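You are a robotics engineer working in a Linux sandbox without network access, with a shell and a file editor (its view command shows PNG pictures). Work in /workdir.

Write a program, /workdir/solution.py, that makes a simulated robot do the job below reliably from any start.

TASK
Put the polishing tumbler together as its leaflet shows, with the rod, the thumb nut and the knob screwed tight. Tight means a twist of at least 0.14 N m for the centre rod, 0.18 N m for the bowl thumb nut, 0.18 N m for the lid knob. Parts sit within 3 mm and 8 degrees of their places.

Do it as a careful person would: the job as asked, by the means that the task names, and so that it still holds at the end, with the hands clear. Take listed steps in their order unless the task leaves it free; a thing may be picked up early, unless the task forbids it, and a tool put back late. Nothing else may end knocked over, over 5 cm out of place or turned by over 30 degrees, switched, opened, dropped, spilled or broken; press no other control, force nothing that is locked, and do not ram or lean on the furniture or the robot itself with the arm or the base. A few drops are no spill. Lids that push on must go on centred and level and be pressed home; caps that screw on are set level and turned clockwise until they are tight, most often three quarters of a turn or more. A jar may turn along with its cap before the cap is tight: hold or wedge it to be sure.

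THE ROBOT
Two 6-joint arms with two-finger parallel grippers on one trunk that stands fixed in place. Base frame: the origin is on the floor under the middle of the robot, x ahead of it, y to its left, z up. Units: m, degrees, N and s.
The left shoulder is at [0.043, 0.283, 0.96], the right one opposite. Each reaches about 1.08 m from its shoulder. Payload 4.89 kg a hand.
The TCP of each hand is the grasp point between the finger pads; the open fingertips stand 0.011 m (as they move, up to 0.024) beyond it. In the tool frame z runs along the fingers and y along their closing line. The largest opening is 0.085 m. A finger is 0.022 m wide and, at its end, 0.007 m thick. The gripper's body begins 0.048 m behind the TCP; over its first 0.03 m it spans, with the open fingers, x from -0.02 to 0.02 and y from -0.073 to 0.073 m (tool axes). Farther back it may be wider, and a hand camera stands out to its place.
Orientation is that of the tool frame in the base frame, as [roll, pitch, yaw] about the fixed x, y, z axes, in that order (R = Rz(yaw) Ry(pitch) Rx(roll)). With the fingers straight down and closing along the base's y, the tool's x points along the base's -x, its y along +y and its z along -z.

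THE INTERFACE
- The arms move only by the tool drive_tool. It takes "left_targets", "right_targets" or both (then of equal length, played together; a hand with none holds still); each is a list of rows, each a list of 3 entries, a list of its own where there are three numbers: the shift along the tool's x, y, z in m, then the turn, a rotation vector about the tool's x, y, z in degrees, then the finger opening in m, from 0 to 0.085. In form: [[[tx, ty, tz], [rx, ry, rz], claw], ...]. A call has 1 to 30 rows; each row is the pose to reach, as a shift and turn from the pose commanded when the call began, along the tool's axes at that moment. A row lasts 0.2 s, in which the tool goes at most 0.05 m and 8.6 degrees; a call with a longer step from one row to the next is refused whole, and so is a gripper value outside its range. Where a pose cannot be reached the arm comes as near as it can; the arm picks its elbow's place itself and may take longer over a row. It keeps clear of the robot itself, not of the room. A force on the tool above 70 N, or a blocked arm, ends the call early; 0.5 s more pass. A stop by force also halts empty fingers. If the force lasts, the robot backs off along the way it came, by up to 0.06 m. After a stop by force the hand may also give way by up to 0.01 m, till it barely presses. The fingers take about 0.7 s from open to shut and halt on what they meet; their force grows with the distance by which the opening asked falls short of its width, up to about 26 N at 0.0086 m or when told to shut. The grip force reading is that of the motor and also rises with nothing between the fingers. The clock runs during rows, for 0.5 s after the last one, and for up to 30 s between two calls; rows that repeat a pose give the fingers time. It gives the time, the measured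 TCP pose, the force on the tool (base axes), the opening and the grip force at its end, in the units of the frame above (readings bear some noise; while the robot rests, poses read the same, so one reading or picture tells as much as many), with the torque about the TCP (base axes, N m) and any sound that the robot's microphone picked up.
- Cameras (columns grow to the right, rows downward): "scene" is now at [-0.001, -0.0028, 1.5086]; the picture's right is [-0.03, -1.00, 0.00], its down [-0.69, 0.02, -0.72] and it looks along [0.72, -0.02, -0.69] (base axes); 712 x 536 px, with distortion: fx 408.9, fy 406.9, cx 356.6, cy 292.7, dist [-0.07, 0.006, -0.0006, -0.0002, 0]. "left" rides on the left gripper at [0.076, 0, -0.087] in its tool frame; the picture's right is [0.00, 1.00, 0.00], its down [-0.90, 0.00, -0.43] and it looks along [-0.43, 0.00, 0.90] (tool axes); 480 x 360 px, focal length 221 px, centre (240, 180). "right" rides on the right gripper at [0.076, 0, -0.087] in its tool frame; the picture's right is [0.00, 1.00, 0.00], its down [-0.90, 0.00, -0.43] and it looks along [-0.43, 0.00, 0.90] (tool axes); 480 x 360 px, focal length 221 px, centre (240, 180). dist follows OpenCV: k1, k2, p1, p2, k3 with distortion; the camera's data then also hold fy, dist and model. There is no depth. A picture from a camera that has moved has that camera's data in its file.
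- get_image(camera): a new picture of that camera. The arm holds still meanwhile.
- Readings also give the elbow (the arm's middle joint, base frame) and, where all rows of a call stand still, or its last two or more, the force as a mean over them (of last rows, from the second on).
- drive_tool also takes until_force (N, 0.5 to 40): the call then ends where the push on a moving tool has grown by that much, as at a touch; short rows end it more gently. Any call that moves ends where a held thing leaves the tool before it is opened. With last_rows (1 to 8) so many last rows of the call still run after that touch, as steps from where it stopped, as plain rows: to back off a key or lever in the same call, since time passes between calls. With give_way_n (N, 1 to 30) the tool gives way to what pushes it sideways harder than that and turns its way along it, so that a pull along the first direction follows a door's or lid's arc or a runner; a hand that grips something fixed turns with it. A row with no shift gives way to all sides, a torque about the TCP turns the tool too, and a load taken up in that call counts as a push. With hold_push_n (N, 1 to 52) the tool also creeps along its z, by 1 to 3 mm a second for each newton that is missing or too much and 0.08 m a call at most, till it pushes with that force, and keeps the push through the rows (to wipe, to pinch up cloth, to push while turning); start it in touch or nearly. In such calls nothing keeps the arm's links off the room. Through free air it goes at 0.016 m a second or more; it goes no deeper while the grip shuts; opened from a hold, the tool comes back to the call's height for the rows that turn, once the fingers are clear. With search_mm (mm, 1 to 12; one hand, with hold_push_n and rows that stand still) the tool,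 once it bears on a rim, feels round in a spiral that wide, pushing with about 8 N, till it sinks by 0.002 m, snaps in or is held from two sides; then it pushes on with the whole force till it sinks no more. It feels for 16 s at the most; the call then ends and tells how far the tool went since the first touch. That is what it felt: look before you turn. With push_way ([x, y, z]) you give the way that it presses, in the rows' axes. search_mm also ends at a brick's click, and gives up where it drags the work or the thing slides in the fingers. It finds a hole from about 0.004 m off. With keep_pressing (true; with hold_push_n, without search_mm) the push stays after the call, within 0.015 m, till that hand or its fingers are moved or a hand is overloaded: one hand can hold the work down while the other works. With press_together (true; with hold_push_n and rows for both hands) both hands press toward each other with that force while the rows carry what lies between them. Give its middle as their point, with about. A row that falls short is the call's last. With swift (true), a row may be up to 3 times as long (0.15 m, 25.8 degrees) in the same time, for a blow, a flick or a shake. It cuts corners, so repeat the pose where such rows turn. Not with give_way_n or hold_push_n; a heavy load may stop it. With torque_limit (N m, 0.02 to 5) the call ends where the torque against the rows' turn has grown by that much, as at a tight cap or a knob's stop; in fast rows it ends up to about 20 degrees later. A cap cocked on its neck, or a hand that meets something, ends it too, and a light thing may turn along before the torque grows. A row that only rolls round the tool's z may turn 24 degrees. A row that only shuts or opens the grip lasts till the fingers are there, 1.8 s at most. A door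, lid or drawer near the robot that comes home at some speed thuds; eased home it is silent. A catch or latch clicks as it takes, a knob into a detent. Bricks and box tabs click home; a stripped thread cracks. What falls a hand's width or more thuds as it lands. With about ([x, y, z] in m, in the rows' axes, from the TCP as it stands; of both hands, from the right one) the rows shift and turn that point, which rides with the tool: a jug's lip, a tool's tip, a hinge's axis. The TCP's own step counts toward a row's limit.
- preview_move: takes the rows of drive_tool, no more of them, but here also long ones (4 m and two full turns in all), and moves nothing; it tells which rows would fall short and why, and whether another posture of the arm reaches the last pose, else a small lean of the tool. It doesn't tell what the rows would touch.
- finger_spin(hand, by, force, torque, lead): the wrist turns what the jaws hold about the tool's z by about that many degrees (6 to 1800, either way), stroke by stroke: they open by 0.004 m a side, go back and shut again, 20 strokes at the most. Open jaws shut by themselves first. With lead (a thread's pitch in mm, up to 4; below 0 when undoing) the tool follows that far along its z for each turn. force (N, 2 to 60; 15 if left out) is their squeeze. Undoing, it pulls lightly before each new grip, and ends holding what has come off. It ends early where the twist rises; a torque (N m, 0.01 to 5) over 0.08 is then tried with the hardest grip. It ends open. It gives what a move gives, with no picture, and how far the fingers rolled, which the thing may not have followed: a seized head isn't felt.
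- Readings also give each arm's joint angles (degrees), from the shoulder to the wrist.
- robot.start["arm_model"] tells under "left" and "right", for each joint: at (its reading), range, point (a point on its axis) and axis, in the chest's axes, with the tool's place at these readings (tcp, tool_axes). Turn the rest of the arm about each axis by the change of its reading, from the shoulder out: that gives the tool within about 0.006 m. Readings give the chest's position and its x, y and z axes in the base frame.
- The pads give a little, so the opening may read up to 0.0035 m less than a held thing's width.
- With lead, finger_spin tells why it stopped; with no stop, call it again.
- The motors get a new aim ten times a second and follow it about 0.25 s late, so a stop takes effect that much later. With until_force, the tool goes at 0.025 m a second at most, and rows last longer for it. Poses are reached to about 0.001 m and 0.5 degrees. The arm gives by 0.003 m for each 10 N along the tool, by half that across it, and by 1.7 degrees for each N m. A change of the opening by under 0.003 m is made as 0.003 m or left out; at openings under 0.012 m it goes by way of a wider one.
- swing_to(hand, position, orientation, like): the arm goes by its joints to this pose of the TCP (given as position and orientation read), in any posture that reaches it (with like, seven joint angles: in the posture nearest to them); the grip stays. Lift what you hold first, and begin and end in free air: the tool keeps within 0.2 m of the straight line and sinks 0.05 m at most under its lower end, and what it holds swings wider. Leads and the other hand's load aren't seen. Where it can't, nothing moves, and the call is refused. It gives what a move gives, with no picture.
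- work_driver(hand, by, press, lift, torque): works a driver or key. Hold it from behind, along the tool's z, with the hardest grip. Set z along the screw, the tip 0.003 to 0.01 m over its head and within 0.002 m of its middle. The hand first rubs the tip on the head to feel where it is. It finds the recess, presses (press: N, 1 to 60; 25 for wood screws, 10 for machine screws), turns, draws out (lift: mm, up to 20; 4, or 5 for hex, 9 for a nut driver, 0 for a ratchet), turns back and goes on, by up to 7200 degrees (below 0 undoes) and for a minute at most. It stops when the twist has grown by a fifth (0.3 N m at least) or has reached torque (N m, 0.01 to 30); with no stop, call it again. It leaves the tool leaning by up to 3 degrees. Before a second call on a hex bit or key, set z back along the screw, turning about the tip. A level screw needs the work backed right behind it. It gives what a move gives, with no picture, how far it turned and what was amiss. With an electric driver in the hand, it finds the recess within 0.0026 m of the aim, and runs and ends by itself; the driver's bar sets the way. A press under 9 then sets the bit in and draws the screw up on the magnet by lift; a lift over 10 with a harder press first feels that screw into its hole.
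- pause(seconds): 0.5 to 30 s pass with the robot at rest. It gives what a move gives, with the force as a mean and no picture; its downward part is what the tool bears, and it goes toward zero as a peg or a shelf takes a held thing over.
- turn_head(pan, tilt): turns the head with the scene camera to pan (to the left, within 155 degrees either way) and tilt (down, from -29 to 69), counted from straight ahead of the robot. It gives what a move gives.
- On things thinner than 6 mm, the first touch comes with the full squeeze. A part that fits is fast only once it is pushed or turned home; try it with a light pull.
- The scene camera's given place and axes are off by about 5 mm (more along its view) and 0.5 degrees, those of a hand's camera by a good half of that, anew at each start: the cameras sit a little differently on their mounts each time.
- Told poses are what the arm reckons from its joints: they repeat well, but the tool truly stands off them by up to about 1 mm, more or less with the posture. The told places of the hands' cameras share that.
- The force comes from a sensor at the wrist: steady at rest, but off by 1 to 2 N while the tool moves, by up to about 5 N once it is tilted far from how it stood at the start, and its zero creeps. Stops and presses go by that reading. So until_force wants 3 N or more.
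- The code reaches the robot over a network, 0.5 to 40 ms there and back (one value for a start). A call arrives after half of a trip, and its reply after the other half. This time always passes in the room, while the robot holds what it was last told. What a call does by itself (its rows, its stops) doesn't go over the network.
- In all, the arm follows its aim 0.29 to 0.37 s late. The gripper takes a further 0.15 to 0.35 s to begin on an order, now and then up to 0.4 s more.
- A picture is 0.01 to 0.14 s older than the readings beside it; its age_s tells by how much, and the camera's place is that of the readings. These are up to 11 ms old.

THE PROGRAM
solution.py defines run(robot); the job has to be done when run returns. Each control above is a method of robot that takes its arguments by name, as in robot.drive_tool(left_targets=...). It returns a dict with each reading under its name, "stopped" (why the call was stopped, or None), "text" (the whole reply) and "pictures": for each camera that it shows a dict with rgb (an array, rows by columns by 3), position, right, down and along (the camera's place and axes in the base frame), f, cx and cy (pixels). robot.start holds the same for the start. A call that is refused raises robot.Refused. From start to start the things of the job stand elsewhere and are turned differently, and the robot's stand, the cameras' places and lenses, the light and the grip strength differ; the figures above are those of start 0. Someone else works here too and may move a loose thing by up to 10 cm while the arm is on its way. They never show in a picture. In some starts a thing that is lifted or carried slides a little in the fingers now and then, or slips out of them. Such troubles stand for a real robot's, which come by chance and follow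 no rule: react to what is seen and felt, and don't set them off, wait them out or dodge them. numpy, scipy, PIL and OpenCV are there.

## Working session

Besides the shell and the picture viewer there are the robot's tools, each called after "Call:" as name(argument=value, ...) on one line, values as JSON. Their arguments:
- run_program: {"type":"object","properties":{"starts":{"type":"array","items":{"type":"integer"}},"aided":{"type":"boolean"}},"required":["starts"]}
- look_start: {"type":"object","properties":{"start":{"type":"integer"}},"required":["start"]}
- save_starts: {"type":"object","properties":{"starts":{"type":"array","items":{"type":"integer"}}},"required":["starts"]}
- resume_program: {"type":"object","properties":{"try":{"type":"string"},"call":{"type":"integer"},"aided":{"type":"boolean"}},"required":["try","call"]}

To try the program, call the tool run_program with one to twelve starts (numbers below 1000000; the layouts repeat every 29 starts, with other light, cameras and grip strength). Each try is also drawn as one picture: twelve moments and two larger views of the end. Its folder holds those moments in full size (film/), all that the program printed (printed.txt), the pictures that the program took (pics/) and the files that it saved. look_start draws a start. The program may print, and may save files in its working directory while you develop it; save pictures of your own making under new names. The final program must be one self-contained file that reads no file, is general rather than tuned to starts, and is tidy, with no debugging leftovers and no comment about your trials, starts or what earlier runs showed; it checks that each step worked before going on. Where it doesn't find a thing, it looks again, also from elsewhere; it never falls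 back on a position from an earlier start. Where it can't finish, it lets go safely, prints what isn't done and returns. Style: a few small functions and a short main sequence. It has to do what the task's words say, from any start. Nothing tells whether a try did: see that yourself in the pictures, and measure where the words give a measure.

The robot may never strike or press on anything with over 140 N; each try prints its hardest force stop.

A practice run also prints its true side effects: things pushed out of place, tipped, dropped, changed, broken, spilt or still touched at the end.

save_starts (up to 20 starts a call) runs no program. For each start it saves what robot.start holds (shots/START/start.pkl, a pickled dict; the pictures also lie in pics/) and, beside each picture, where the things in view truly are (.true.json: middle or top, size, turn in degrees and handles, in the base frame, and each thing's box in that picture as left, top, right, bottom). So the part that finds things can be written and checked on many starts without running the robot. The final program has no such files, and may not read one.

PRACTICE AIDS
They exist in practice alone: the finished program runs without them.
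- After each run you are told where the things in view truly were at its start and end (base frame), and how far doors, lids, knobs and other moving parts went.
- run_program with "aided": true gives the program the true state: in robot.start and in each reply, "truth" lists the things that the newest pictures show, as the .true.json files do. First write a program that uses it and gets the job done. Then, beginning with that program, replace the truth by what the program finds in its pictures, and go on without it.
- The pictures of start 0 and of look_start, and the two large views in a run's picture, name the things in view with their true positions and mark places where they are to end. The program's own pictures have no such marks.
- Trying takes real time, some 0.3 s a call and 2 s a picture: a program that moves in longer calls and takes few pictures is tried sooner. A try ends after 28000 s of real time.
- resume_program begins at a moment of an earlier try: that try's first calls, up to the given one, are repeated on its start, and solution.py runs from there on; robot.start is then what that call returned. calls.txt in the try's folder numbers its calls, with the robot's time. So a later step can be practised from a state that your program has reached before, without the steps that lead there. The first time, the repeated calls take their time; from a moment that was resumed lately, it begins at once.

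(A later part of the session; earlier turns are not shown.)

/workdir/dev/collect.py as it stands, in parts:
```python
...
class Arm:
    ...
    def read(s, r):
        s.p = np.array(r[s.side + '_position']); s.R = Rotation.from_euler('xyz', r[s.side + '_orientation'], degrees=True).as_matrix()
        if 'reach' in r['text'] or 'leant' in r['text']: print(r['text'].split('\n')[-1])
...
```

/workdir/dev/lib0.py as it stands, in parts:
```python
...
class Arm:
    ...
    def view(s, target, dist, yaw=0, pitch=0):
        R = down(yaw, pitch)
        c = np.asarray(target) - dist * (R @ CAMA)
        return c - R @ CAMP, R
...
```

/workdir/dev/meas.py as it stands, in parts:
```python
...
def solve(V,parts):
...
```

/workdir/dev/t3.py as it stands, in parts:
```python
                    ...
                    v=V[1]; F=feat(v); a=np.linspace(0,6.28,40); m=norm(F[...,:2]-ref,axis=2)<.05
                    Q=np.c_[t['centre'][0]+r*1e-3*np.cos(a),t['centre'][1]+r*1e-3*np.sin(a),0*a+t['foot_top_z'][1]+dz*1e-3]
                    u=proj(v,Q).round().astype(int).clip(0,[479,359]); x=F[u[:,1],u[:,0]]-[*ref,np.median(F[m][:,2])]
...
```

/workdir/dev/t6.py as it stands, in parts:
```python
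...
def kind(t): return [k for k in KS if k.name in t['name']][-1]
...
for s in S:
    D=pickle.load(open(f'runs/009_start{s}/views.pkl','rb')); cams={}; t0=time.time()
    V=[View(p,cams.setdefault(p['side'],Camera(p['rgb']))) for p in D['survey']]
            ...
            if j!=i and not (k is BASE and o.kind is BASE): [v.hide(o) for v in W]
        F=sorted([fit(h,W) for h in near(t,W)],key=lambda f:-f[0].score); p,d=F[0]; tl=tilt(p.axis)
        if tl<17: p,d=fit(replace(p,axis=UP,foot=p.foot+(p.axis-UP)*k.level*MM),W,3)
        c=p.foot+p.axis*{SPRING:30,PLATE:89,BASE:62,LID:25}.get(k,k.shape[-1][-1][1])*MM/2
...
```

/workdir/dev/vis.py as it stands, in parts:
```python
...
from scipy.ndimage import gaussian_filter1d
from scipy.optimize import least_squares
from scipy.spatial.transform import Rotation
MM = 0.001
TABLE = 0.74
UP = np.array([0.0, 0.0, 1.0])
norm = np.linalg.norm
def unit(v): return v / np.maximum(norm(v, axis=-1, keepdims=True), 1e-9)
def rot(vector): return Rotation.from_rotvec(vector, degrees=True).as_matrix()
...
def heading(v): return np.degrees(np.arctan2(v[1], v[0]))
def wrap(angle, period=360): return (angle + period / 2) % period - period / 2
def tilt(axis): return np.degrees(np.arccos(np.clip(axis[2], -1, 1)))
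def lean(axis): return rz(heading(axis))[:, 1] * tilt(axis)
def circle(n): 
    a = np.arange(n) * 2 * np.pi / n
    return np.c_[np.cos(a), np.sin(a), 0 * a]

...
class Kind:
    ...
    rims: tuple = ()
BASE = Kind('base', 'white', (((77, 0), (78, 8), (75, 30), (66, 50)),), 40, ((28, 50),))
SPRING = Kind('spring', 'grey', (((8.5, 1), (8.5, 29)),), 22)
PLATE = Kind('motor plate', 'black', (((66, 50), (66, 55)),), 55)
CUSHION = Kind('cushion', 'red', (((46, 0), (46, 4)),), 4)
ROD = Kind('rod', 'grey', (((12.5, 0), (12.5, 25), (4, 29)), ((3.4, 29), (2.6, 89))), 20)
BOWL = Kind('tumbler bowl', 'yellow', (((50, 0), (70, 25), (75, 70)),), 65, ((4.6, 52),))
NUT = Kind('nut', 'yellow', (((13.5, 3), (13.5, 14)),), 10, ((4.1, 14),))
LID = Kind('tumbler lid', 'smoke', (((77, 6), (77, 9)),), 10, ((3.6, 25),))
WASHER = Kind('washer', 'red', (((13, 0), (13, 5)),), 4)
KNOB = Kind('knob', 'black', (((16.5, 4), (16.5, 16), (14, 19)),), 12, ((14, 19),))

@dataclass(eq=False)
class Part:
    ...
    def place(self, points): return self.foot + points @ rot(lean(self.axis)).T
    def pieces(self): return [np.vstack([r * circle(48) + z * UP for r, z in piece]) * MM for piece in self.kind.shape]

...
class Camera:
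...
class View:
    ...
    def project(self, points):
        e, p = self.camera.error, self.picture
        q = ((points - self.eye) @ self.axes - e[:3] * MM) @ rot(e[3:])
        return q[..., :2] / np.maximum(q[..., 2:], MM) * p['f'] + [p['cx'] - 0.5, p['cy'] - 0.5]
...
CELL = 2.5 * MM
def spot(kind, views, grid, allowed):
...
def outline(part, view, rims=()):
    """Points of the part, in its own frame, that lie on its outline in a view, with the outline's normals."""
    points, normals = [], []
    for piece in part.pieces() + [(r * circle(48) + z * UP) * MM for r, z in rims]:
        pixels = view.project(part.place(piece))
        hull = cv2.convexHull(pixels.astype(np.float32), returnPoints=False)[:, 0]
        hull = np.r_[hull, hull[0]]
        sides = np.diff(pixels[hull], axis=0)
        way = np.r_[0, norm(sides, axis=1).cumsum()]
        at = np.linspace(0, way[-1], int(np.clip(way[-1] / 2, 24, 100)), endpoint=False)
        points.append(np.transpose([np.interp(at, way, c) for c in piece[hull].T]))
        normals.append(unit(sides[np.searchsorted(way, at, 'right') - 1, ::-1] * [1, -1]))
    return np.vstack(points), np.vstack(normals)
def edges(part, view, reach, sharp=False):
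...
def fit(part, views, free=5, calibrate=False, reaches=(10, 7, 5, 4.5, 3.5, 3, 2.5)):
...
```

View /workdir/pics/m.png

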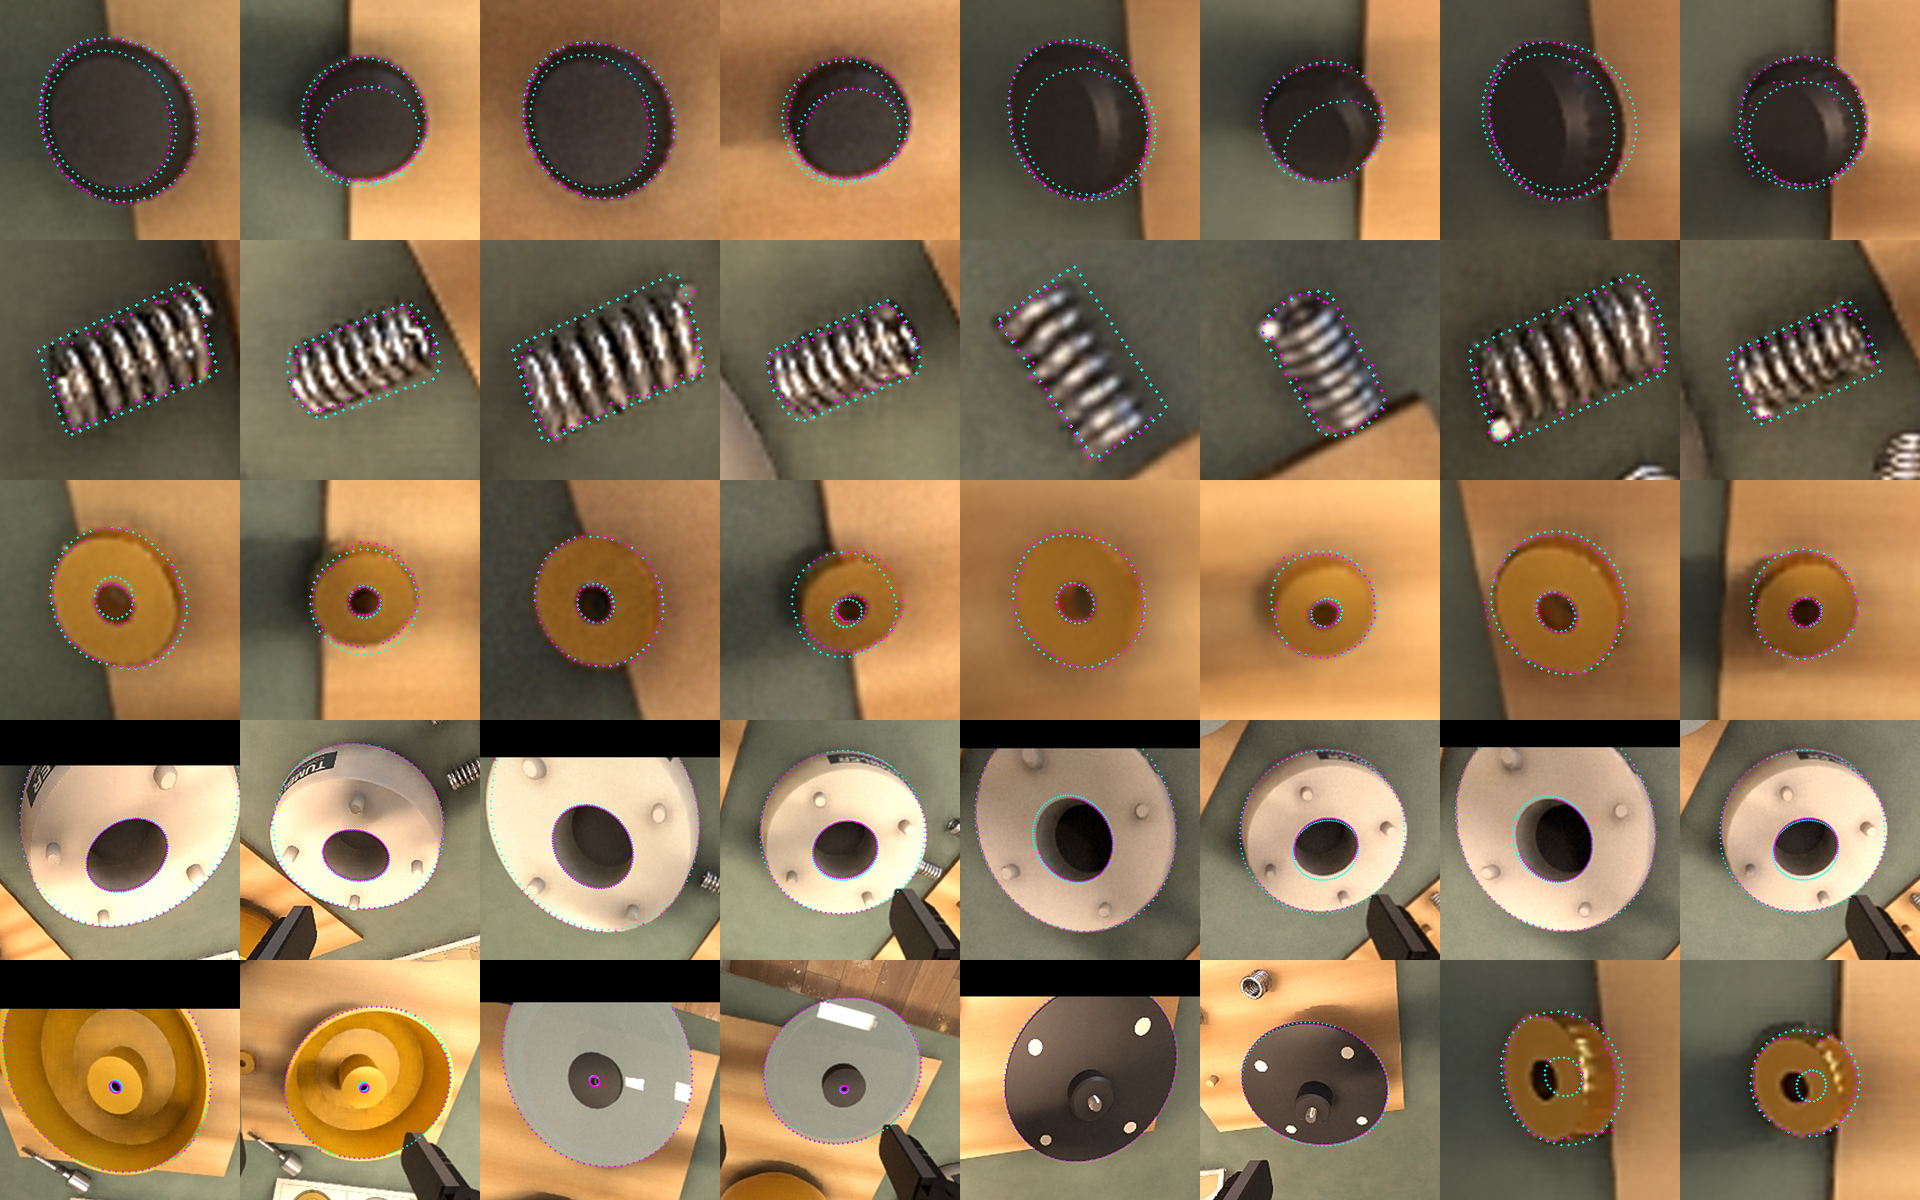

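```bash
cd /workdir && python3 - <<'EOF'
s=open('dev/vis.py').read()
s=s.replace("np.degrees(np.arccos(np.clip(axis[2], -1, 1)))","heading([axis[2], norm(axis[:2])])")
s=s[:s.index('def fit')]
s+='''def fit(part, views, free=5, calibrate=False, reaches=(12, 9, 7, 6, 5, 5, 4, 3.5, 3, 3, 2.5, 2.5)):
    camera = views[0].camera
    def posed(x):
        axis = rot(lean(part.axis)) @ rot([*x[3:5] * 4, 0]) @ UP
        if calibrate: camera.error = x[6:] * [1, 1, 1, 0.1, 0.1, 0.1]
        return replace(part, foot=part.foot + (x[:3] + part.kind.level * (part.axis - axis)) * MM, axis=axis)
    def misfit(x):
        moved = posed(x)
        return np.concatenate([((view.project(moved.place(points)) - pixels) * normals).sum(axis=1) + x[5] * 0.05 for view, points, normals, pixels, _ in matches])
    x, loose = np.zeros(12), np.eye(12)[np.r_[np.arange(5) < free, True, [calibrate] * 6]]
    prior = np.diag(loose @ np.r_[[0.002] * 5, [0.1] * 7])
    for reach in reaches:
        matches = [edges(posed(x), view, reach, reach < 5 and part.kind.colour != 'grey') for view in views]
        off = misfit(x)
        slopes = np.array([misfit(x + 0.1 * step) - off for step in loose]) / 0.1
        weighted = slopes / (1 + (4 * off / reach) ** 2)
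        x -= np.linalg.solve(weighted @ slopes.T + prior, weighted @ off + prior @ loose @ x) @ loose
    return replace(posed(x), score=np.exp(-misfit(x)**2/2).sum() / max(sum(m[4] for m in matches), 40)), x[5]*.05
'''
open('dev/vis.py','w').write(s)
EOF
python3 dev/t6.py
```

```text
29 left [ 0.2 -0.5  1.4 -0.2 -3.3 -0.6] 0.95 0.01
29 right [-0.9  1.3  2.2 -0.2 -1.5 -3. ] 0.95 -0.12
31 right [-3.6 -0.7 -3.4 -1.6  1.4 -0.6] 0.93 -0.03
32 left [-0.8  1.6  0.4  1.3 -0.7 -0.6] 0.95 0.04
32 right [-3.1  2.3  0.3  1.2  1.4  1.4] 0.93 -0.01
4 right [-2.2 -1.8 -0.6  2.   0.   2.4] 0.95 -0.04
34 left [ 0.6 -0.6 -3.  -2.3 -1.7 -0.5] 0.93 -0.07
34 right [-1.1  2.2  0.   1.8  0.2 -0.7] 0.93 -0.09
36 left [-0.2 -1.3 -1.3  0.6 -0.7 -0.6] 0.94 0.03
36 right [ 2.2 -1.6  2.5  0.7 -1.4 -5.5] 0.92 -0.02
37 left [-0.6  1.8  1.1  0.4 -1.   0.2] 0.96 -0.0
37 right [ 0.1  2.   4.9  3.5  1.1 -0.5] 0.93 -0.13
42 left [-0.  -0.3  2.2 -0.5 -0.5  1.2] 0.95 -0.02
42 right [ 0.6 -0.3  7.2  0.3 -3.7 -3.3] 0.92 -0.09
cushion        8 mean [-0.2 -0.1  0.5  0.6  9.1 -0.1  9.1] sd [0.3 0.6 0.4 0.5] max [0.6 1.2 1.3 1.7] minscore 8.7
motor plate    8 mean [-0.2 -0.2  0.1  0.4  9.4 -0.1  9.4] sd [0.5 0.6 0.6 0.2] max [0.9 1.6 1.2 0.7] minscore 8.9
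spring tilted  7 mean [ 0.5 -0.3  0.2 -6.6  4.8 -0.1  3.8] sd [ 1.2  1.3  3.6 26.9] max [ 2.   2.2  8.  72. ] minscore 4.0
spring         25 mean [-0.2  0.1  0.4  4.7  6.5 -0.   4.1] sd [0.4 0.7 1.3 2.7] max [ 1.2  1.4  3.3 10.4] minscore 5.3
base           16 mean [-0.2 -0.2  2.9  7.2  6.6 -0.1  4.4] sd [0.6 0.9 1.4 2.9] max [ 1.3  2.3  4.7 13.6] minscore 5.9
tumbler lid    8 mean [ 0.3  0.2  0.9  0.2  9.  -0.1  9. ] sd [0.6 0.4 0.2 0.1] max [1.  0.9 1.2 0.5] minscore 8.6
washer         8 mean [ 0.3  0.   0.2 12.8  8.8 -0.   9.2] sd [0.7 0.4 0.6 1.9] max [ 1.4  0.7  1.2 14.4] minscore 8.4
knob           6 mean [ 0.1  0.   1.5  9.   6.9 -0.2  7.2] sd [0.7 0.4 0.5 8.7] max [ 1.5  0.6  2.3 28.4] minscore 6.4
nut            7 mean [ 0.1  0.1  0.5  4.8  8.1 -0.1  8.1] sd [0.7 0.7 0.7 2.2] max [1.5 1.1 1.9 8.4] minscore 7.4
rod tilted     8 mean [ 1.9  0.   0.7 -2.2  5.4 -0.2  2.4] sd [3.7 0.7 1.2 1.3] max [11.4  1.2  2.9  4.2] minscore 4.7
tumbler bowl   8 mean [ 0.   0.1  0.7  0.7  8.9 -0.   8.8] sd [0.3 0.5 0.3 0.4] max [0.5 1.  1.1 1.6] minscore 7.9
nut tilted     1 mean [ 1.7 -0.9  0.8  0.8  5.1 -0.2  5.1] sd [0. 0. 0. 0.] max [1.7 0.9 0.8 0.8] minscore 5.1
knob tilted    2 mean [  1.3   0.2  -0.1 -15.9   5.5  -0.1   5.5] sd [0.  0.1 0.  1.2] max [ 1.4  0.3  0.1 17.1] minscore 5.4
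```

View /workdir/pics/m.png

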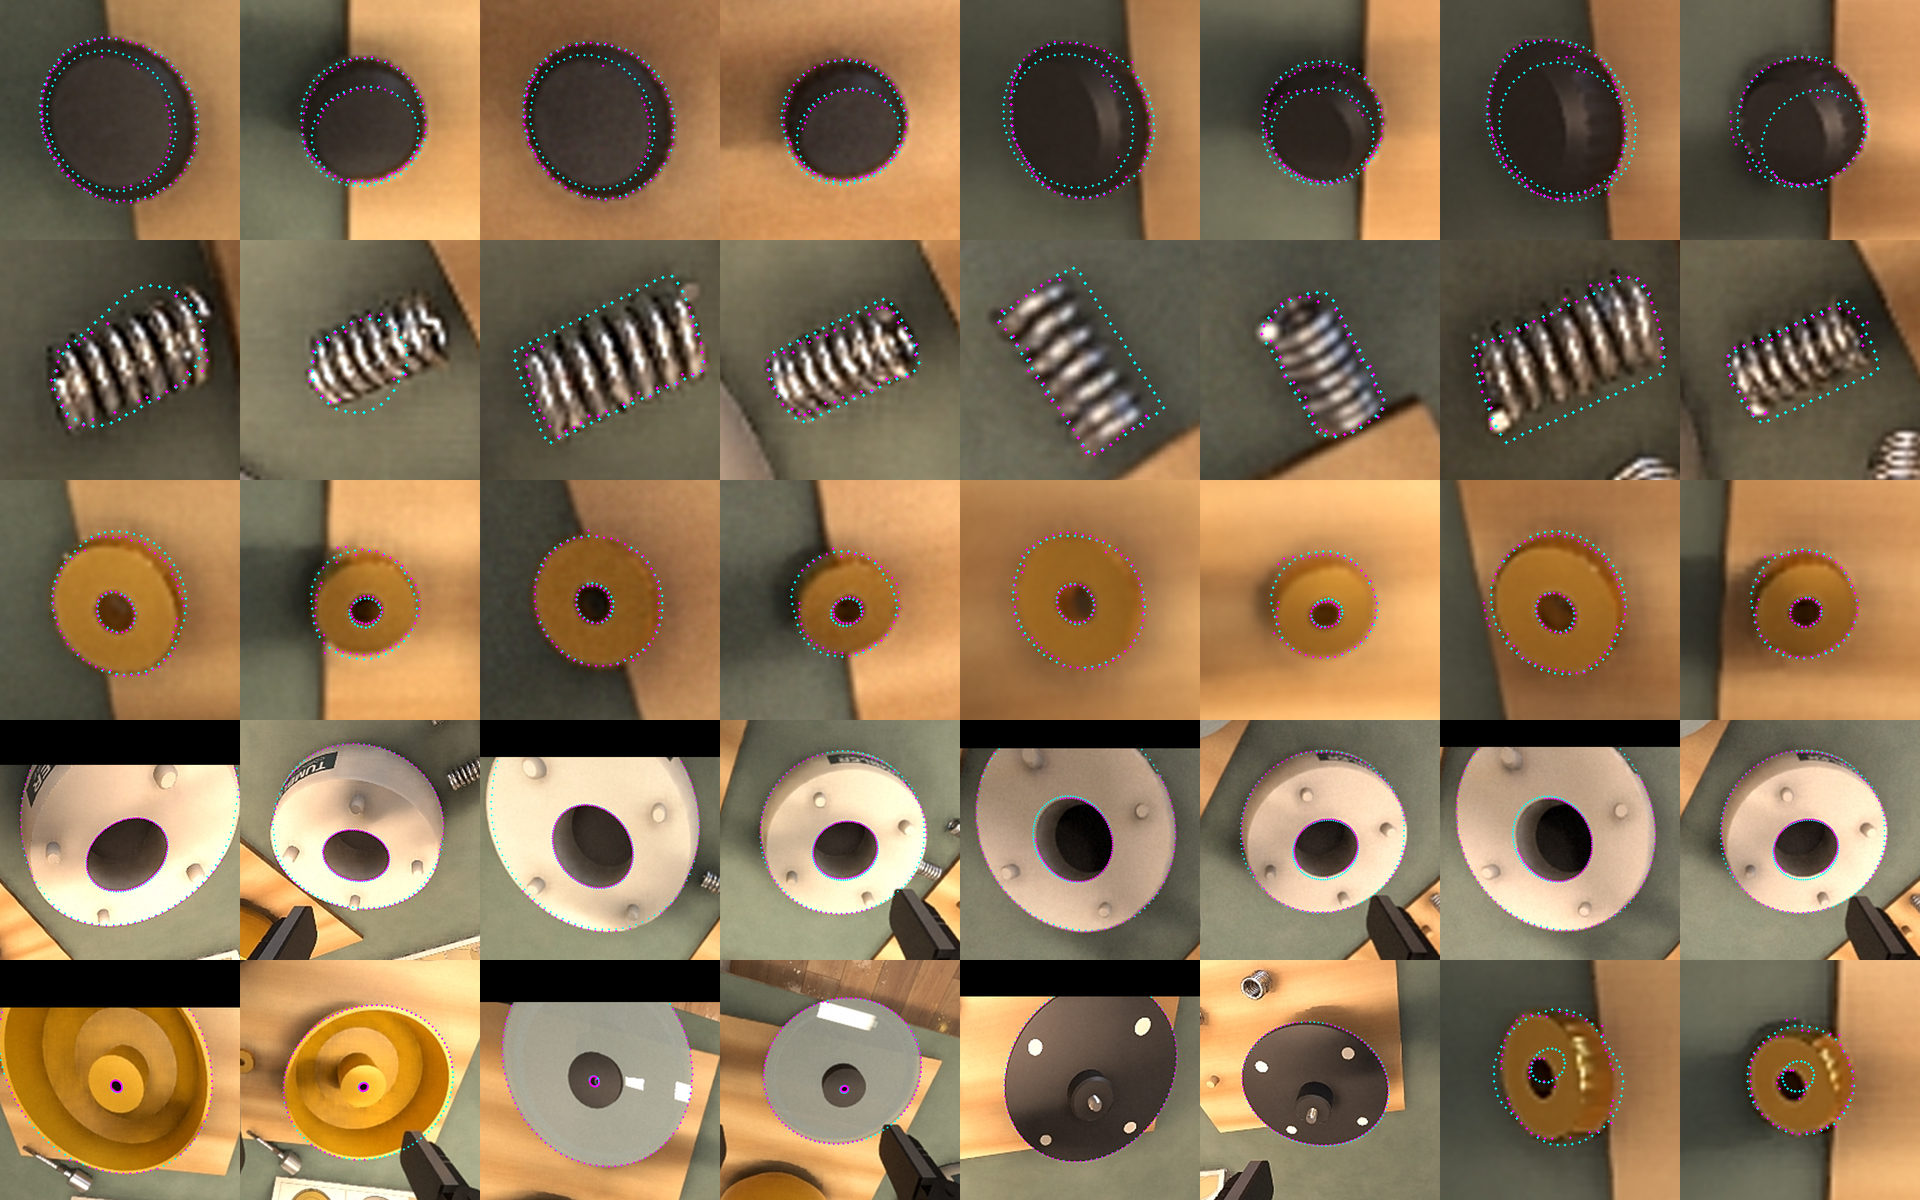

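```bash
cd /workdir && cat > dev/t7.py <<'EOF'
import sys,pickle,time; sys.path.insert(0,'dev')
from vis import *
np.set_printoptions(suppress=True,linewidth=220,precision=1)
S=(29,31,32,4,34,36,37,42); data={}
KS=(BOWL,PLATE,BASE,LID,CUSHION,WASHER,NUT,KNOB,ROD,SPRING)
def kind(t): return [k for k in KS if k.name in t['name']][-1]
for s in S:
    D=pickle.load(open(f'runs/009_start{s}/views.pkl','rb')); cams={}
    for p in D['survey']:
        if p['side'] not in cams: cams[p['side']]=Camera(p['rgb'])
    def near(t,V):
        X,Y=np.mgrid[-.13:.13:CELL,-.13:.13:CELL]; G=np.dstack([X+t['centre'][0],Y+t['centre'][1],0*X+TABLE])
        H=spot(kind(t),V,G,np.hypot(X,Y)<(0.06 if 'rod' in t['name'] else 0.022))
        return [h for h in H if h.axis[2]>.5][:1]+[h for h in H if h.axis[2]<.5][:1]
    for side,(t,P) in D['cal'].items():
        W=[View(p,cams[side]) for p in P]; fit(near(t,W)[0],W,3,True)
    for t,P in D['close']:
        if 10<t['tilt']<60: continue
        W=[View(p,cams[p['side']]) for p in P]; k=kind(t); p=near(t,W)[-1 if t['tilt']>60 else 0]
        if t['tilt']<10: p.foot=np.r_[t['centre'][:2],t['foot_top_z'][0]]
        p=fit(p,W,5 if t['tilt']>60 else 2)[0]
        for v in W: v.maps={k.colour:v.maps[k.colour]}
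        data.setdefault(k.name+('L' if t['tilt']>60 else ''),[]).append((p,W))
M={'base':(lambda q:((((q[0],0),(q[1],12),(q[2],30),(q[3],50)),),((q[4],q[5]),)),[77,78,75,66,28,50]),
'nut':(lambda q:((((q[0],q[1]),(q[0],q[2])),),((q[3],q[4]),)),[13.5,3,14,4.1,14]),
'knob':(lambda q:((((q[0],q[1]),(q[0],q[2]),(q[3],q[4])),),((q[3],q[4]),)),[16.5,4,16,14,19]),
'washer':(lambda q:((((q[0],q[1]),(q[0],q[2])),),()),[13,0,5]),
'tumbler bowl':(lambda q:((((q[0],0),(q[1],25),(q[2],70)),),((q[3],q[4]),)),[50,70,75,4.6,52]),
'tumbler lid':(lambda q:((((q[0],q[1]),(q[0],q[2])),),((q[3],q[4]),)),[77,6,9,3.6,25]),
'spring':(lambda q:((((q[0],q[1]),(q[2],q[3])),),()),[8.5,1,8.5,29]),
'springL':(lambda q:((((q[0],15-q[1]),(q[0],15+q[1])),),()),[8,14]),
'rodL':(lambda q:((((q[0],0),(q[0],q[1]),(4,q[2])),((q[3],q[2]),(q[4],q[5]))),()),[12.5,25,29,3.4,2.6,89]),
}
for n,(mk,q) in M.items():
    q=np.array(q,float); L=data[n]; free=5 if n.endswith('L') else 2
    def K(q): sh,ri=mk(q); return replace(L[0][0].kind,shape=sh,rims=ri)
    for it in range(14):
        L=[(fit(replace(p,kind=K(q)),W,free,reaches=(4,3) if it<5 else (2.5,))[0],W) for p,W in L]
        J=[];R=[]
        for p,W in L:
            for v in W:
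                sharp=p.kind.colour!='grey'; _,P,N,E,_=edges(p,v,4 if it<5 else 2.5,sharp)
                if not len(P): continue
                off=((v.project(p.place(P))-E)*N).sum(1)
                def supp(k):
                    pp=replace(p,kind=k); return np.array([(v.project(pp.place(c))@N.T).max(0) for c in pp.pieces()+[(r*circle(48)+z*UP)*MM for r,z in k.rims]])
                s0=supp(p.kind); w=abs(s0-(v.project(p.place(P))*N).sum(1)).argmin(0); ar=np.arange(len(w))
                J.append(np.array([(supp(K(q+.3*e))-supp(K(q-.3*e)))[w,ar]/.6 for e in np.eye(len(q))]).T); R.append(off)
        J=np.vstack(J);R=np.concatenate(R); Wt=J/(1+(R/.8)**2)[:,None]
        q-=np.linalg.solve(Wt.T@J+np.eye(len(q))*3,Wt.T@R)
    print(n,q,np.mean([p.score for p,_ in L]).round(2))
EOF
time python3 dev/t7.py
```

```text
base [76.7 77.9 74.3 69.1 27.6 50.7] 0.89
nut [13.7  6.9 13.1  4.1 14.4] 0.82
knob [16.8  6.6 13.7 13.7 21.4] 0.79
washer [13.   1.7  4.7] 0.89
tumbler bowl [50.  69.7 75.3  4.4 52.3] 0.88
tumbler lid [77.   7.   9.3  3.4 25.1] 0.9
spring [ 6.8 -3.5  8.9 28.3] 0.67
springL [ 6.8 13.6] 0.79
rodL [10.8 25.3 26.6  3.5  1.9 89. ] 0.61
real	0m21.958s
user	0m20.821s
sys	0m1.324s
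```

```bash
cd /workdir && python3 - <<'EOF'
s=open('dev/vis.py').read()
a=s.index('BASE = Kind'); b=s.index('@dataclass(eq=False)')
s=s[:a]+'''BASE = Kind('base', 'white', (((76.7, 0), (77.9, 12), (74.3, 30), (69.2, 50)),), 40, ((27.7, 50.4),))
SPRING = Kind('spring', 'grey', (((7.7, 1), (7.7, 29)),), 22)
PLATE = Kind('motor plate', 'black', (((66, 50), (66, 55)),), 55)
CUSHION = Kind('cushion', 'red', (((46, 0), (46, 4)),), 4,((17.3,4),))
ROD = Kind('rod', 'grey', (((11, 0), (11, 26)), ((3.4, 27), (2, 89))), 20)
BOWL = Kind('tumbler bowl', 'yellow', (((50, 0), (70, 25), (75.3, 70)),), 65, ((4.4, 52),))
NUT = Kind('nut', 'yellow', (((13.6, 6), (13.6, 13)),), 10, ((4.1, 14),))
LID = Kind('tumbler lid', 'smoke', (((77, 7), (77, 9.3)),), 10, ((3.4, 25),))
WASHER = Kind('washer', 'red', (((13, 1), (13, 5)),), 4)
KNOB = Kind('knob', 'black', (((16.8, 6), (16.8, 15), (13.7, 19)),), 12, ((13.7, 19),))

'''+s[b:]
s=s.replace("""        points.append(np.transpose([np.interp(at, way, c) for c in piece[hull].T]))
        normals.append(unit(sides[np.searchsorted(way, at, 'right') - 1, ::-1] * [1, -1]))
""","""        new = np.transpose([np.interp(at, way, c) for c in piece[hull].T])
        apart = (cdist(view.project(part.place(new)), view.project(part.place(points))) > 3).all(axis=1)
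        points = np.r_[points, new[apart]]
        normals = np.r_[normals, unit(sides[np.searchsorted(way, at[apart], 'right') - 1, ::-1] * [1, -1])]
""").replace("points, normals = [], []","points, normals = np.zeros((0, 3)), np.zeros((0, 2))").replace("return np.vstack(points), np.vstack(normals)","return points, normals").replace("from scipy.optimize import least_squares","from scipy.spatial.distance import cdist")
open('dev/vis.py','w').write(s)
s=open('dev/t6.py').read()
s=s.replace("        F=sorted([fit(h,W) for h in near(t,W)],key=lambda f:-f[0].score); p,d=F[0]; tl=tilt(p.axis)\n","""        H=near(t,W)
        if k in (NUT,KNOB): H+=[replace(H[0],axis=a,foot=H[0].foot+(UP-a)*k.level*MM) for a in unit(UP+.6*circle(8))]
        F=[fit(h,W,5 if h.axis[2]<.5 else 3) for h in H]
        if k in (NUT,KNOB) or (k is SPRING and t['tilt']): print(k.name,t['tilt'],np.array([f[0].score*100 for f in F]).round(),round((F[0][0].foot[2]-TABLE)*1000,1))
        F=sorted(F,key=lambda f:-f[0].score); p,d=F[0]; tl=tilt(p.axis)
""").replace("if tl<17:","if 0:")
open('dev/t6.py','w').write(s)
EOF
python3 dev/t6.py | grep -v "left\|right"
```

```text
spring 90 [26. 65.] 2.8
spring 90 [25. 72.] 4.7
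knob 0 [85. 65. 61. 65. 66. 68. 55. 58. 55.] 8.4
nut 0 [80. 53. 54. 57. 61. 68. 64. 54. 50.] 9.5
spring 90 [41. 70.] 5.4
knob 0 [79. 56. 61. 64. 63. 54. 62. 55. 64.] 8.0
nut 0 [79. 59. 63. 61. 66. 61. 63. 56. 59.] 8.1
knob 0 [90. 63. 60. 63. 70. 70. 64. 60. 56.] 8.5
nut 34 [53. 50. 49. 52. 57. 53. 61. 85. 58.] 3.1
knob 0 [85. 60. 65. 70. 65. 58. 57. 55. 57.] 8.6
nut 0 [86. 61. 64. 65. 62. 63. 61. 61. 60.] 8.3
spring 90 [24. 63.] 8.9
knob 26 [60. 51. 55. 49. 59. 57. 62. 78. 62.] 2.0
nut 0 [89. 54. 60. 64. 64. 65. 67. 61. 57.] 9.6
knob 34 [52. 47. 46. 46. 53. 51. 59. 69. 54.] 2.0
nut 0 [78. 53. 57. 61. 62. 60. 64. 57. 55.] 7.9
spring 90 [31. 66.] 4.0
spring 90 [18. 66.] 0.8
knob 0 [85. 64. 60. 67. 70. 70. 61. 62. 56.] 7.7
nut 0 [80. 55. 57. 57. 55. 58. 58. 54. 53.] 8.1
spring 90 [22. 63.] 4.6
knob 0 [89. 62. 58. 65. 70. 68. 61. 58. 55.] 7.9
nut 0 [88. 62. 63. 61. 65. 61. 64. 61. 58.] 8.2
cushion        8 mean [-0.1 -0.1  0.3  0.   9.2 -0.1  9.2] sd [0.4 0.6 0.4 0. ] max [0.6 1.3 0.9 0. ] minscore 8.6
motor plate    8 mean [-0.2 -0.2  0.   0.   9.4 -0.1  9.4] sd [0.4 0.6 0.5 0. ] max [0.9 1.6 0.8 0. ] minscore 8.6
spring tilted  7 mean [ 0.3 -0.2 -0.2  4.3  6.7 -0.2  2.7] sd [0.3 0.9 2.1 4. ] max [0.9 2.  3.2 8.8] minscore 6.3
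spring         25 mean [-0.4  0.2  1.8  0.1  6.1  0.1  3.9] sd [0.6 0.9 1.1 0.6] max [2.  1.7 3.6 3.2] minscore 4.9
base           16 mean [ 0.  -0.2  0.   0.   9.  -0.1  9. ] sd [0.5 0.8 0.8 0. ] max [0.9 2.1 1.9 0. ] minscore 8.3
tumbler lid    8 mean [ 0.3  0.1  0.4  0.   9.  -0.   9. ] sd [0.5 0.4 0.2 0. ] max [1.  0.9 0.7 0. ] minscore 8.8
washer         8 mean [ 0.3  0.1  0.1  0.   8.9 -0.   8.9] sd [0.6 0.4 0.7 0. ] max [1.3 0.9 1.  0. ] minscore 8.4
knob           6 mean [ 0.1 -0.1  0.7  0.   8.5 -0.3  5.5] sd [0.6 0.4 0.3 0. ] max [1.2 0.6 1.1 0. ] minscore 7.9
nut            7 mean [-0.   0.1  0.   0.   8.3 -0.   5.5] sd [0.6 0.7 0.6 0. ] max [1.4 1.1 1.1 0. ] minscore 7.8
rod tilted     8 mean [ 2.5 -0.3  1.5 -0.5  6.  -0.1  1.6] sd [3.7 1.1 1.5 1.2] max [9.6 2.2 4.2 2.9] minscore 5.2
tumbler bowl   8 mean [ 0.2  0.1  0.1  0.   8.9 -0.   8.9] sd [0.2 0.6 0.4 0. ] max [0.6 1.  0.6 0. ] minscore 7.7
nut tilted     1 mean [ 0.5 -0.1  0.4 -3.   8.5 -0.   4.9] sd [0. 0. 0. 0.] max [0.5 0.1 0.4 3. ] minscore 8.5
knob tilted    2 mean [ 1.3  0.5  0.1  1.   7.3 -0.1  4.7] sd [0.  0.2 0.2 4. ] max [1.3 0.7 0.4 5. ] minscore 6.9
```

```bash
cd /workdir && python3 -c "
import pickle,numpy as np
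from PIL import Image
np.set_printoptions(suppress=True,precision=1)
res,c=pickle.load(open('/tmp/crops.pkl','rb')); print(np.array(res['rod tilted']))
r=c['rod tilted']
Image.fromarray(np.vstack([np.hstack(r[0::2]),np.hstack(r[1::2])])).save('pics/m.png')
"; ls runs/005_start10 runs/008_start10; cat runs/005_start10/printed.txt | cut -c1-200 | head -40
```

```text
[[ 1.8  0.4  1.6 -0.3  6.4  0.1  1.7]
 [ 0.6 -1.5 -0.2 -0.4  5.5  0.   1.9]
 [-0.1  0.4  2.3  0.3  7.  -0.1  1.5]
 [-0.9 -1.1  1.3 -2.9  6.7 -0.   0.9]
 [ 8.  -2.2  2.7  0.2  5.2 -0.2  2.8]
 [ 9.6 -0.1  4.2  1.2  5.7 -0.   1.8]
 [ 1.   0.3 -0.5 -1.6  6.1 -0.   1. ]
 [-0.2  1.2  0.3 -0.7  5.8 -0.1  1.2]]
runs/005_start10:
calls.txt
film
film.png
pics
printed.txt
solution.py

runs/008_start10:
calls.txt
film
film.png
pics
printed.txt
solution.py
l until_force t=9 [0.6652 0.0297 0.7509] e [ 0.2 -0.3  5.1] [0. 0. 0.] F [0.4 0.1 1.3] T [-0.04  0.04  0.01] w 0.0851 0.1 stopped in row 28 (left hand): the force on the tool changed by as much as was
l until_force t=16 [0.6649 0.0303 0.7588] e [-0.1  0.3 13. ] [0. 0. 0.] F [-0.1  0.6  0.5] T [-0.1  -0.01  0.01] w 0.0604 0.0 stopped in row 19 (left hand): the force on the tool changed by as much as
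l until_force t=23 [0.6647 0.0299 0.7618] e [-0.3 -0.1 16. ] [0. 0. 0.] F [ 0.3 -0.3  0.5] T [0.02 0.03 0.04] w 0.0452 0.1 stopped in row 16 (left hand): the force on the tool changed by as much as wa
l until_force t=29 [0.665  0.0297 0.7637] e [ 0.  -0.3 17.9] [0. 0. 0.] F [ 0.2 -0.2  0.5] T [-0.01  0.01  0.01] w 0.0304 0.0 stopped in row 14 (left hand): the force on the tool changed by as much as
l until_force t=35 [0.665  0.0308 0.7642] e [ 0.   0.8 18.4] [0. 0. 0.] F [0.  0.3 1.1] T [-0.07  0.01  0.01] w 0.0184 0.1 stopped in row 13 (left hand): the force on the tool changed by as much as wa
l until_force t=41 [0.6652 0.0297 0.7639] e [ 0.2 -0.3 18.1] [0. 0. 0.] F [0.5 0.2 1. ] T [-0.05  0.06  0.02] w 0.0 15.0 stopped in row 15 (left hand): the force on the tool changed by as much as was 
l grip t=48 [0.7984 0.107  0.7851] e [ 0.4  0.  -0.4] [0. 0. 0.] F [0.1 0.1 1.2] T [-0.04  0.01  0.03] w 0.0181 14.7 
l until_force t=56 [ 0.8161 -0.0518  0.8271] e [ 0.5 -0.   3.6] [0. 0. 0.] F [-0.2  0.3  0.8] T [-0.09 -0.03 -0.01] w 0.0181 14.9 stopped in row 11 (left hand): the force on the tool changed by as muc
l down t=56 [ 0.8161 -0.0518  0.8271] e [0. 0. 0.] [0. 0. 0.] F [-0.2  0.3  0.8] T [-0.09 -0.03 -0.01] w 0.0181 14.9 stopped in row 11 (left hand): the force on the tool changed by as much as was aske
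l push 8 t=58 [ 0.8161 -0.0518  0.8271] e [0. 0. 0.] [0. 0. 0.] F [-1.8  1.3  6.6] T [-0.07  0.01 -0.02] w 0.0181 15.2 
l hold_push_n,push_way t=60 [ 0.8162 -0.0513  0.8144] e [  0.1   0.5 -12.7] [-0.   0.1 -0. ] F [ 0.5 -0.7 -0.1] T [ 0.08  0.08 -0.02] w 0.0177 14.1 stopped in row 8 (left hand): the force on the tool 
l push 20 t=60 [ 0.8162 -0.0513  0.8144] e [0. 0. 0.] [0. 0. 0.] F [ 0.5 -0.7 -0.1] T [ 0.08  0.08 -0.02] w 0.0177 14.1 stopped in row 8 (left hand): the force on the tool passed its limit at 70 N (th
l pull t=61 [ 0.8164 -0.0515  0.8172] e [ 0.2 -0.2 -0.2] [0. 0. 0.] F [ 0.3 -0.4 -0.5] T [0.02 0.03 0.  ] w 0.0177 13.9  stops so far: 1, the hardest at 70 N
   TRUE tumbler base [0.777, -0.017, 0.771] [0.156, 0.156, 0.062] -87.0 0 [0.74, 0.802]
   TRUE coil spring [0.816, -0.051, 0.805] [0.018, 0.018, 0.03] 106.0 0 [0.79, 0.82]
   TRUE coil spring [0.775, 0.174, 0.763] [0.018, 0.018, 0.03] 149.0 0 [0.748, 0.778]
   TRUE coil spring [0.757, 0.078, 0.748] [0.018, 0.018, 0.03] -4.0 90 [0.737, 0.76]
   TRUE coil spring [0.86, 0.145, 0.763] [0.018, 0.018, 0.03] -90.0 0 [0.748, 0.778]
l grip t=70 [0.7754 0.1738 0.7847] e [ 0.4 -0.2 -0.8] [-0. -0.  0.] F [0.5 0.3 0.2] T [-0.06  0.1   0.03] w 0.0173 14.6  stops so far: 1, the hardest at 70 N
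l until_force t=76 [0.8123 0.0219 0.8358] e [ 0.5  0.3 12.3] [-0. -0.  0.] F [ 0.3  0.8 -0.5] T [-0.04  0.04  0.03] w 0.0173 14.7 stopped in row 7 (left hand): the force on the tool changed by as much
l down t=76 [0.8123 0.0219 0.8358] e [0. 0. 0.] [0. 0. 0.] F [ 0.3  0.8 -0.5] T [-0.04  0.04  0.03] w 0.0173 14.7 stopped in row 7 (left hand): the force on the tool changed by as much as was asked; t
l push 8 t=78 [0.8126 0.0219 0.8265] e [0. 0. 0.] [0. 0. 0.] F [1.3 3.1 7.2] T [0.08 0.03 0.01] w 0.0167 13.4  stops so far: 1, the hardest at 70 N
l hold_push_n,push_way t=80 [0.8123 0.0219 0.8143] e [ -0.3   0.  -12.2] [-0.1  0.2 -0. ] F [-0.2  1.4  0.7] T [-0.09  0.02 -0.01] w 0.0163 14.0 stopped in row 8 (left hand): the force on the tool pas
l push 20 t=80 [0.8123 0.0219 0.8143] e [0. 0. 0.] [0. 0. 0.] F [-0.2  1.4  0.7] T [-0.09  0.02 -0.01] w 0.0163 14.0 stopped in row 8 (left hand): the force on the tool passed its limit at 70 N (the r
l pull t=81 [0.8124 0.0217 0.8169] e [ 0.1 -0.2 -0.4] [0. 0. 0.] F [ 0.7  0.6 -0.1] T [-0.07  0.1  -0.03] w 0.0163 13.5  stops so far: 2, the hardest at 70 N
   TRUE tumbler base [0.777, -0.017, 0.771] [0.156, 0.156, 0.062] -87.0 0 [0.74, 0.802]
   TRUE coil spring [0.816, -0.051, 0.805] [0.018, 0.018, 0.03] 106.0 0 [0.79, 0.82]
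   TRUE coil spring [0.811, 0.022, 0.805] [0.018, 0.018, 0.03] 157.0 0 [0.79, 0.82]
   TRUE coil spring [0.757, 0.078, 0.748] [0.018, 0.018, 0.03] -4.0 90 [0.737, 0.76]
   TRUE coil spring [0.86, 0.145, 0.763] [0.018, 0.018, 0.03] -90.0 0 [0.748, 0.778]
l grip t=89 [0.8603 0.1446 0.7858] e [ 0.3 -0.4  0.3] [0. 0. 0.] F [0.4 0.5 0.7] T [-0.08  0.04  0.01] w 0.0181 14.7  stops so far: 2, the hardest at 70 N
l until_force t=95 [0.7384 0.0175 0.8278] e [ 0.  -0.3  4.3] [0. 0. 0.] F [0.6 1.1 1.8] T [-0.2   0.08 -0.01] w 0.0181 14.6 stopped in row 11 (left hand): the force on the tool changed by as much as w
l down t=95 [0.7384 0.0175 0.8278] e [0. 0. 0.] [0. 0. 0.] F [0.6 1.1 1.8] T [-0.2   0.08 -0.01] w 0.0181 14.6 stopped in row 11 (left hand): the force on the tool changed by as much as was asked; the
l push 8 t=98 [0.7382 0.0174 0.8276] e [0. 0. 0.] [0. 0. 0.] F [-0.9  1.7  7.1] T [-0.17  0.08 -0.02] w 0.0181 15.1  stops so far: 2, the hardest at 70 N
l hold_push_n,push_way t=100 [0.7385 0.0184 0.8156] e [  0.3   1.  -12. ] [0.1 0.1 0. ] F [-0.8  0.5  0.3] T [-0.1  -0.09  0.01] w 0.0181 15.1 stopped in row 8 (left hand): the force on the tool passe
l push 20 t=100 [0.7385 0.0184 0.8156] e [0. 0. 0.] [0. 0. 0.] F [-0.8  0.5  0.3] T [-0.1  -0.09  0.01] w 0.0181 15.1 stopped in row 8 (left hand): the force on the tool passed its limit at 70 N (the 
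l pull t=101 [0.7388 0.0175 0.8163] e [ 0.3 -0.9 -2.3] [-0.1 -0.   0. ] F [ 0.6  0.7 -0.6] T [-0.11  0.11  0.02] w 0.0181 14.2  stops so far: 3, the hardest at 70 N
   TRUE tumbler base [0.776, -0.017, 0.771] [0.156, 0.156, 0.062] -86.0 0 [0.74, 0.802]
   TRUE coil spring [0.816, -0.051, 0.805] [0.018, 0.018, 0.03] 106.0 0 [0.79, 0.82]
   TRUE coil spring [0.811, 0.022, 0.805] [0.018, 0.018, 0.03] 158.0 0 [0.79, 0.82]
```

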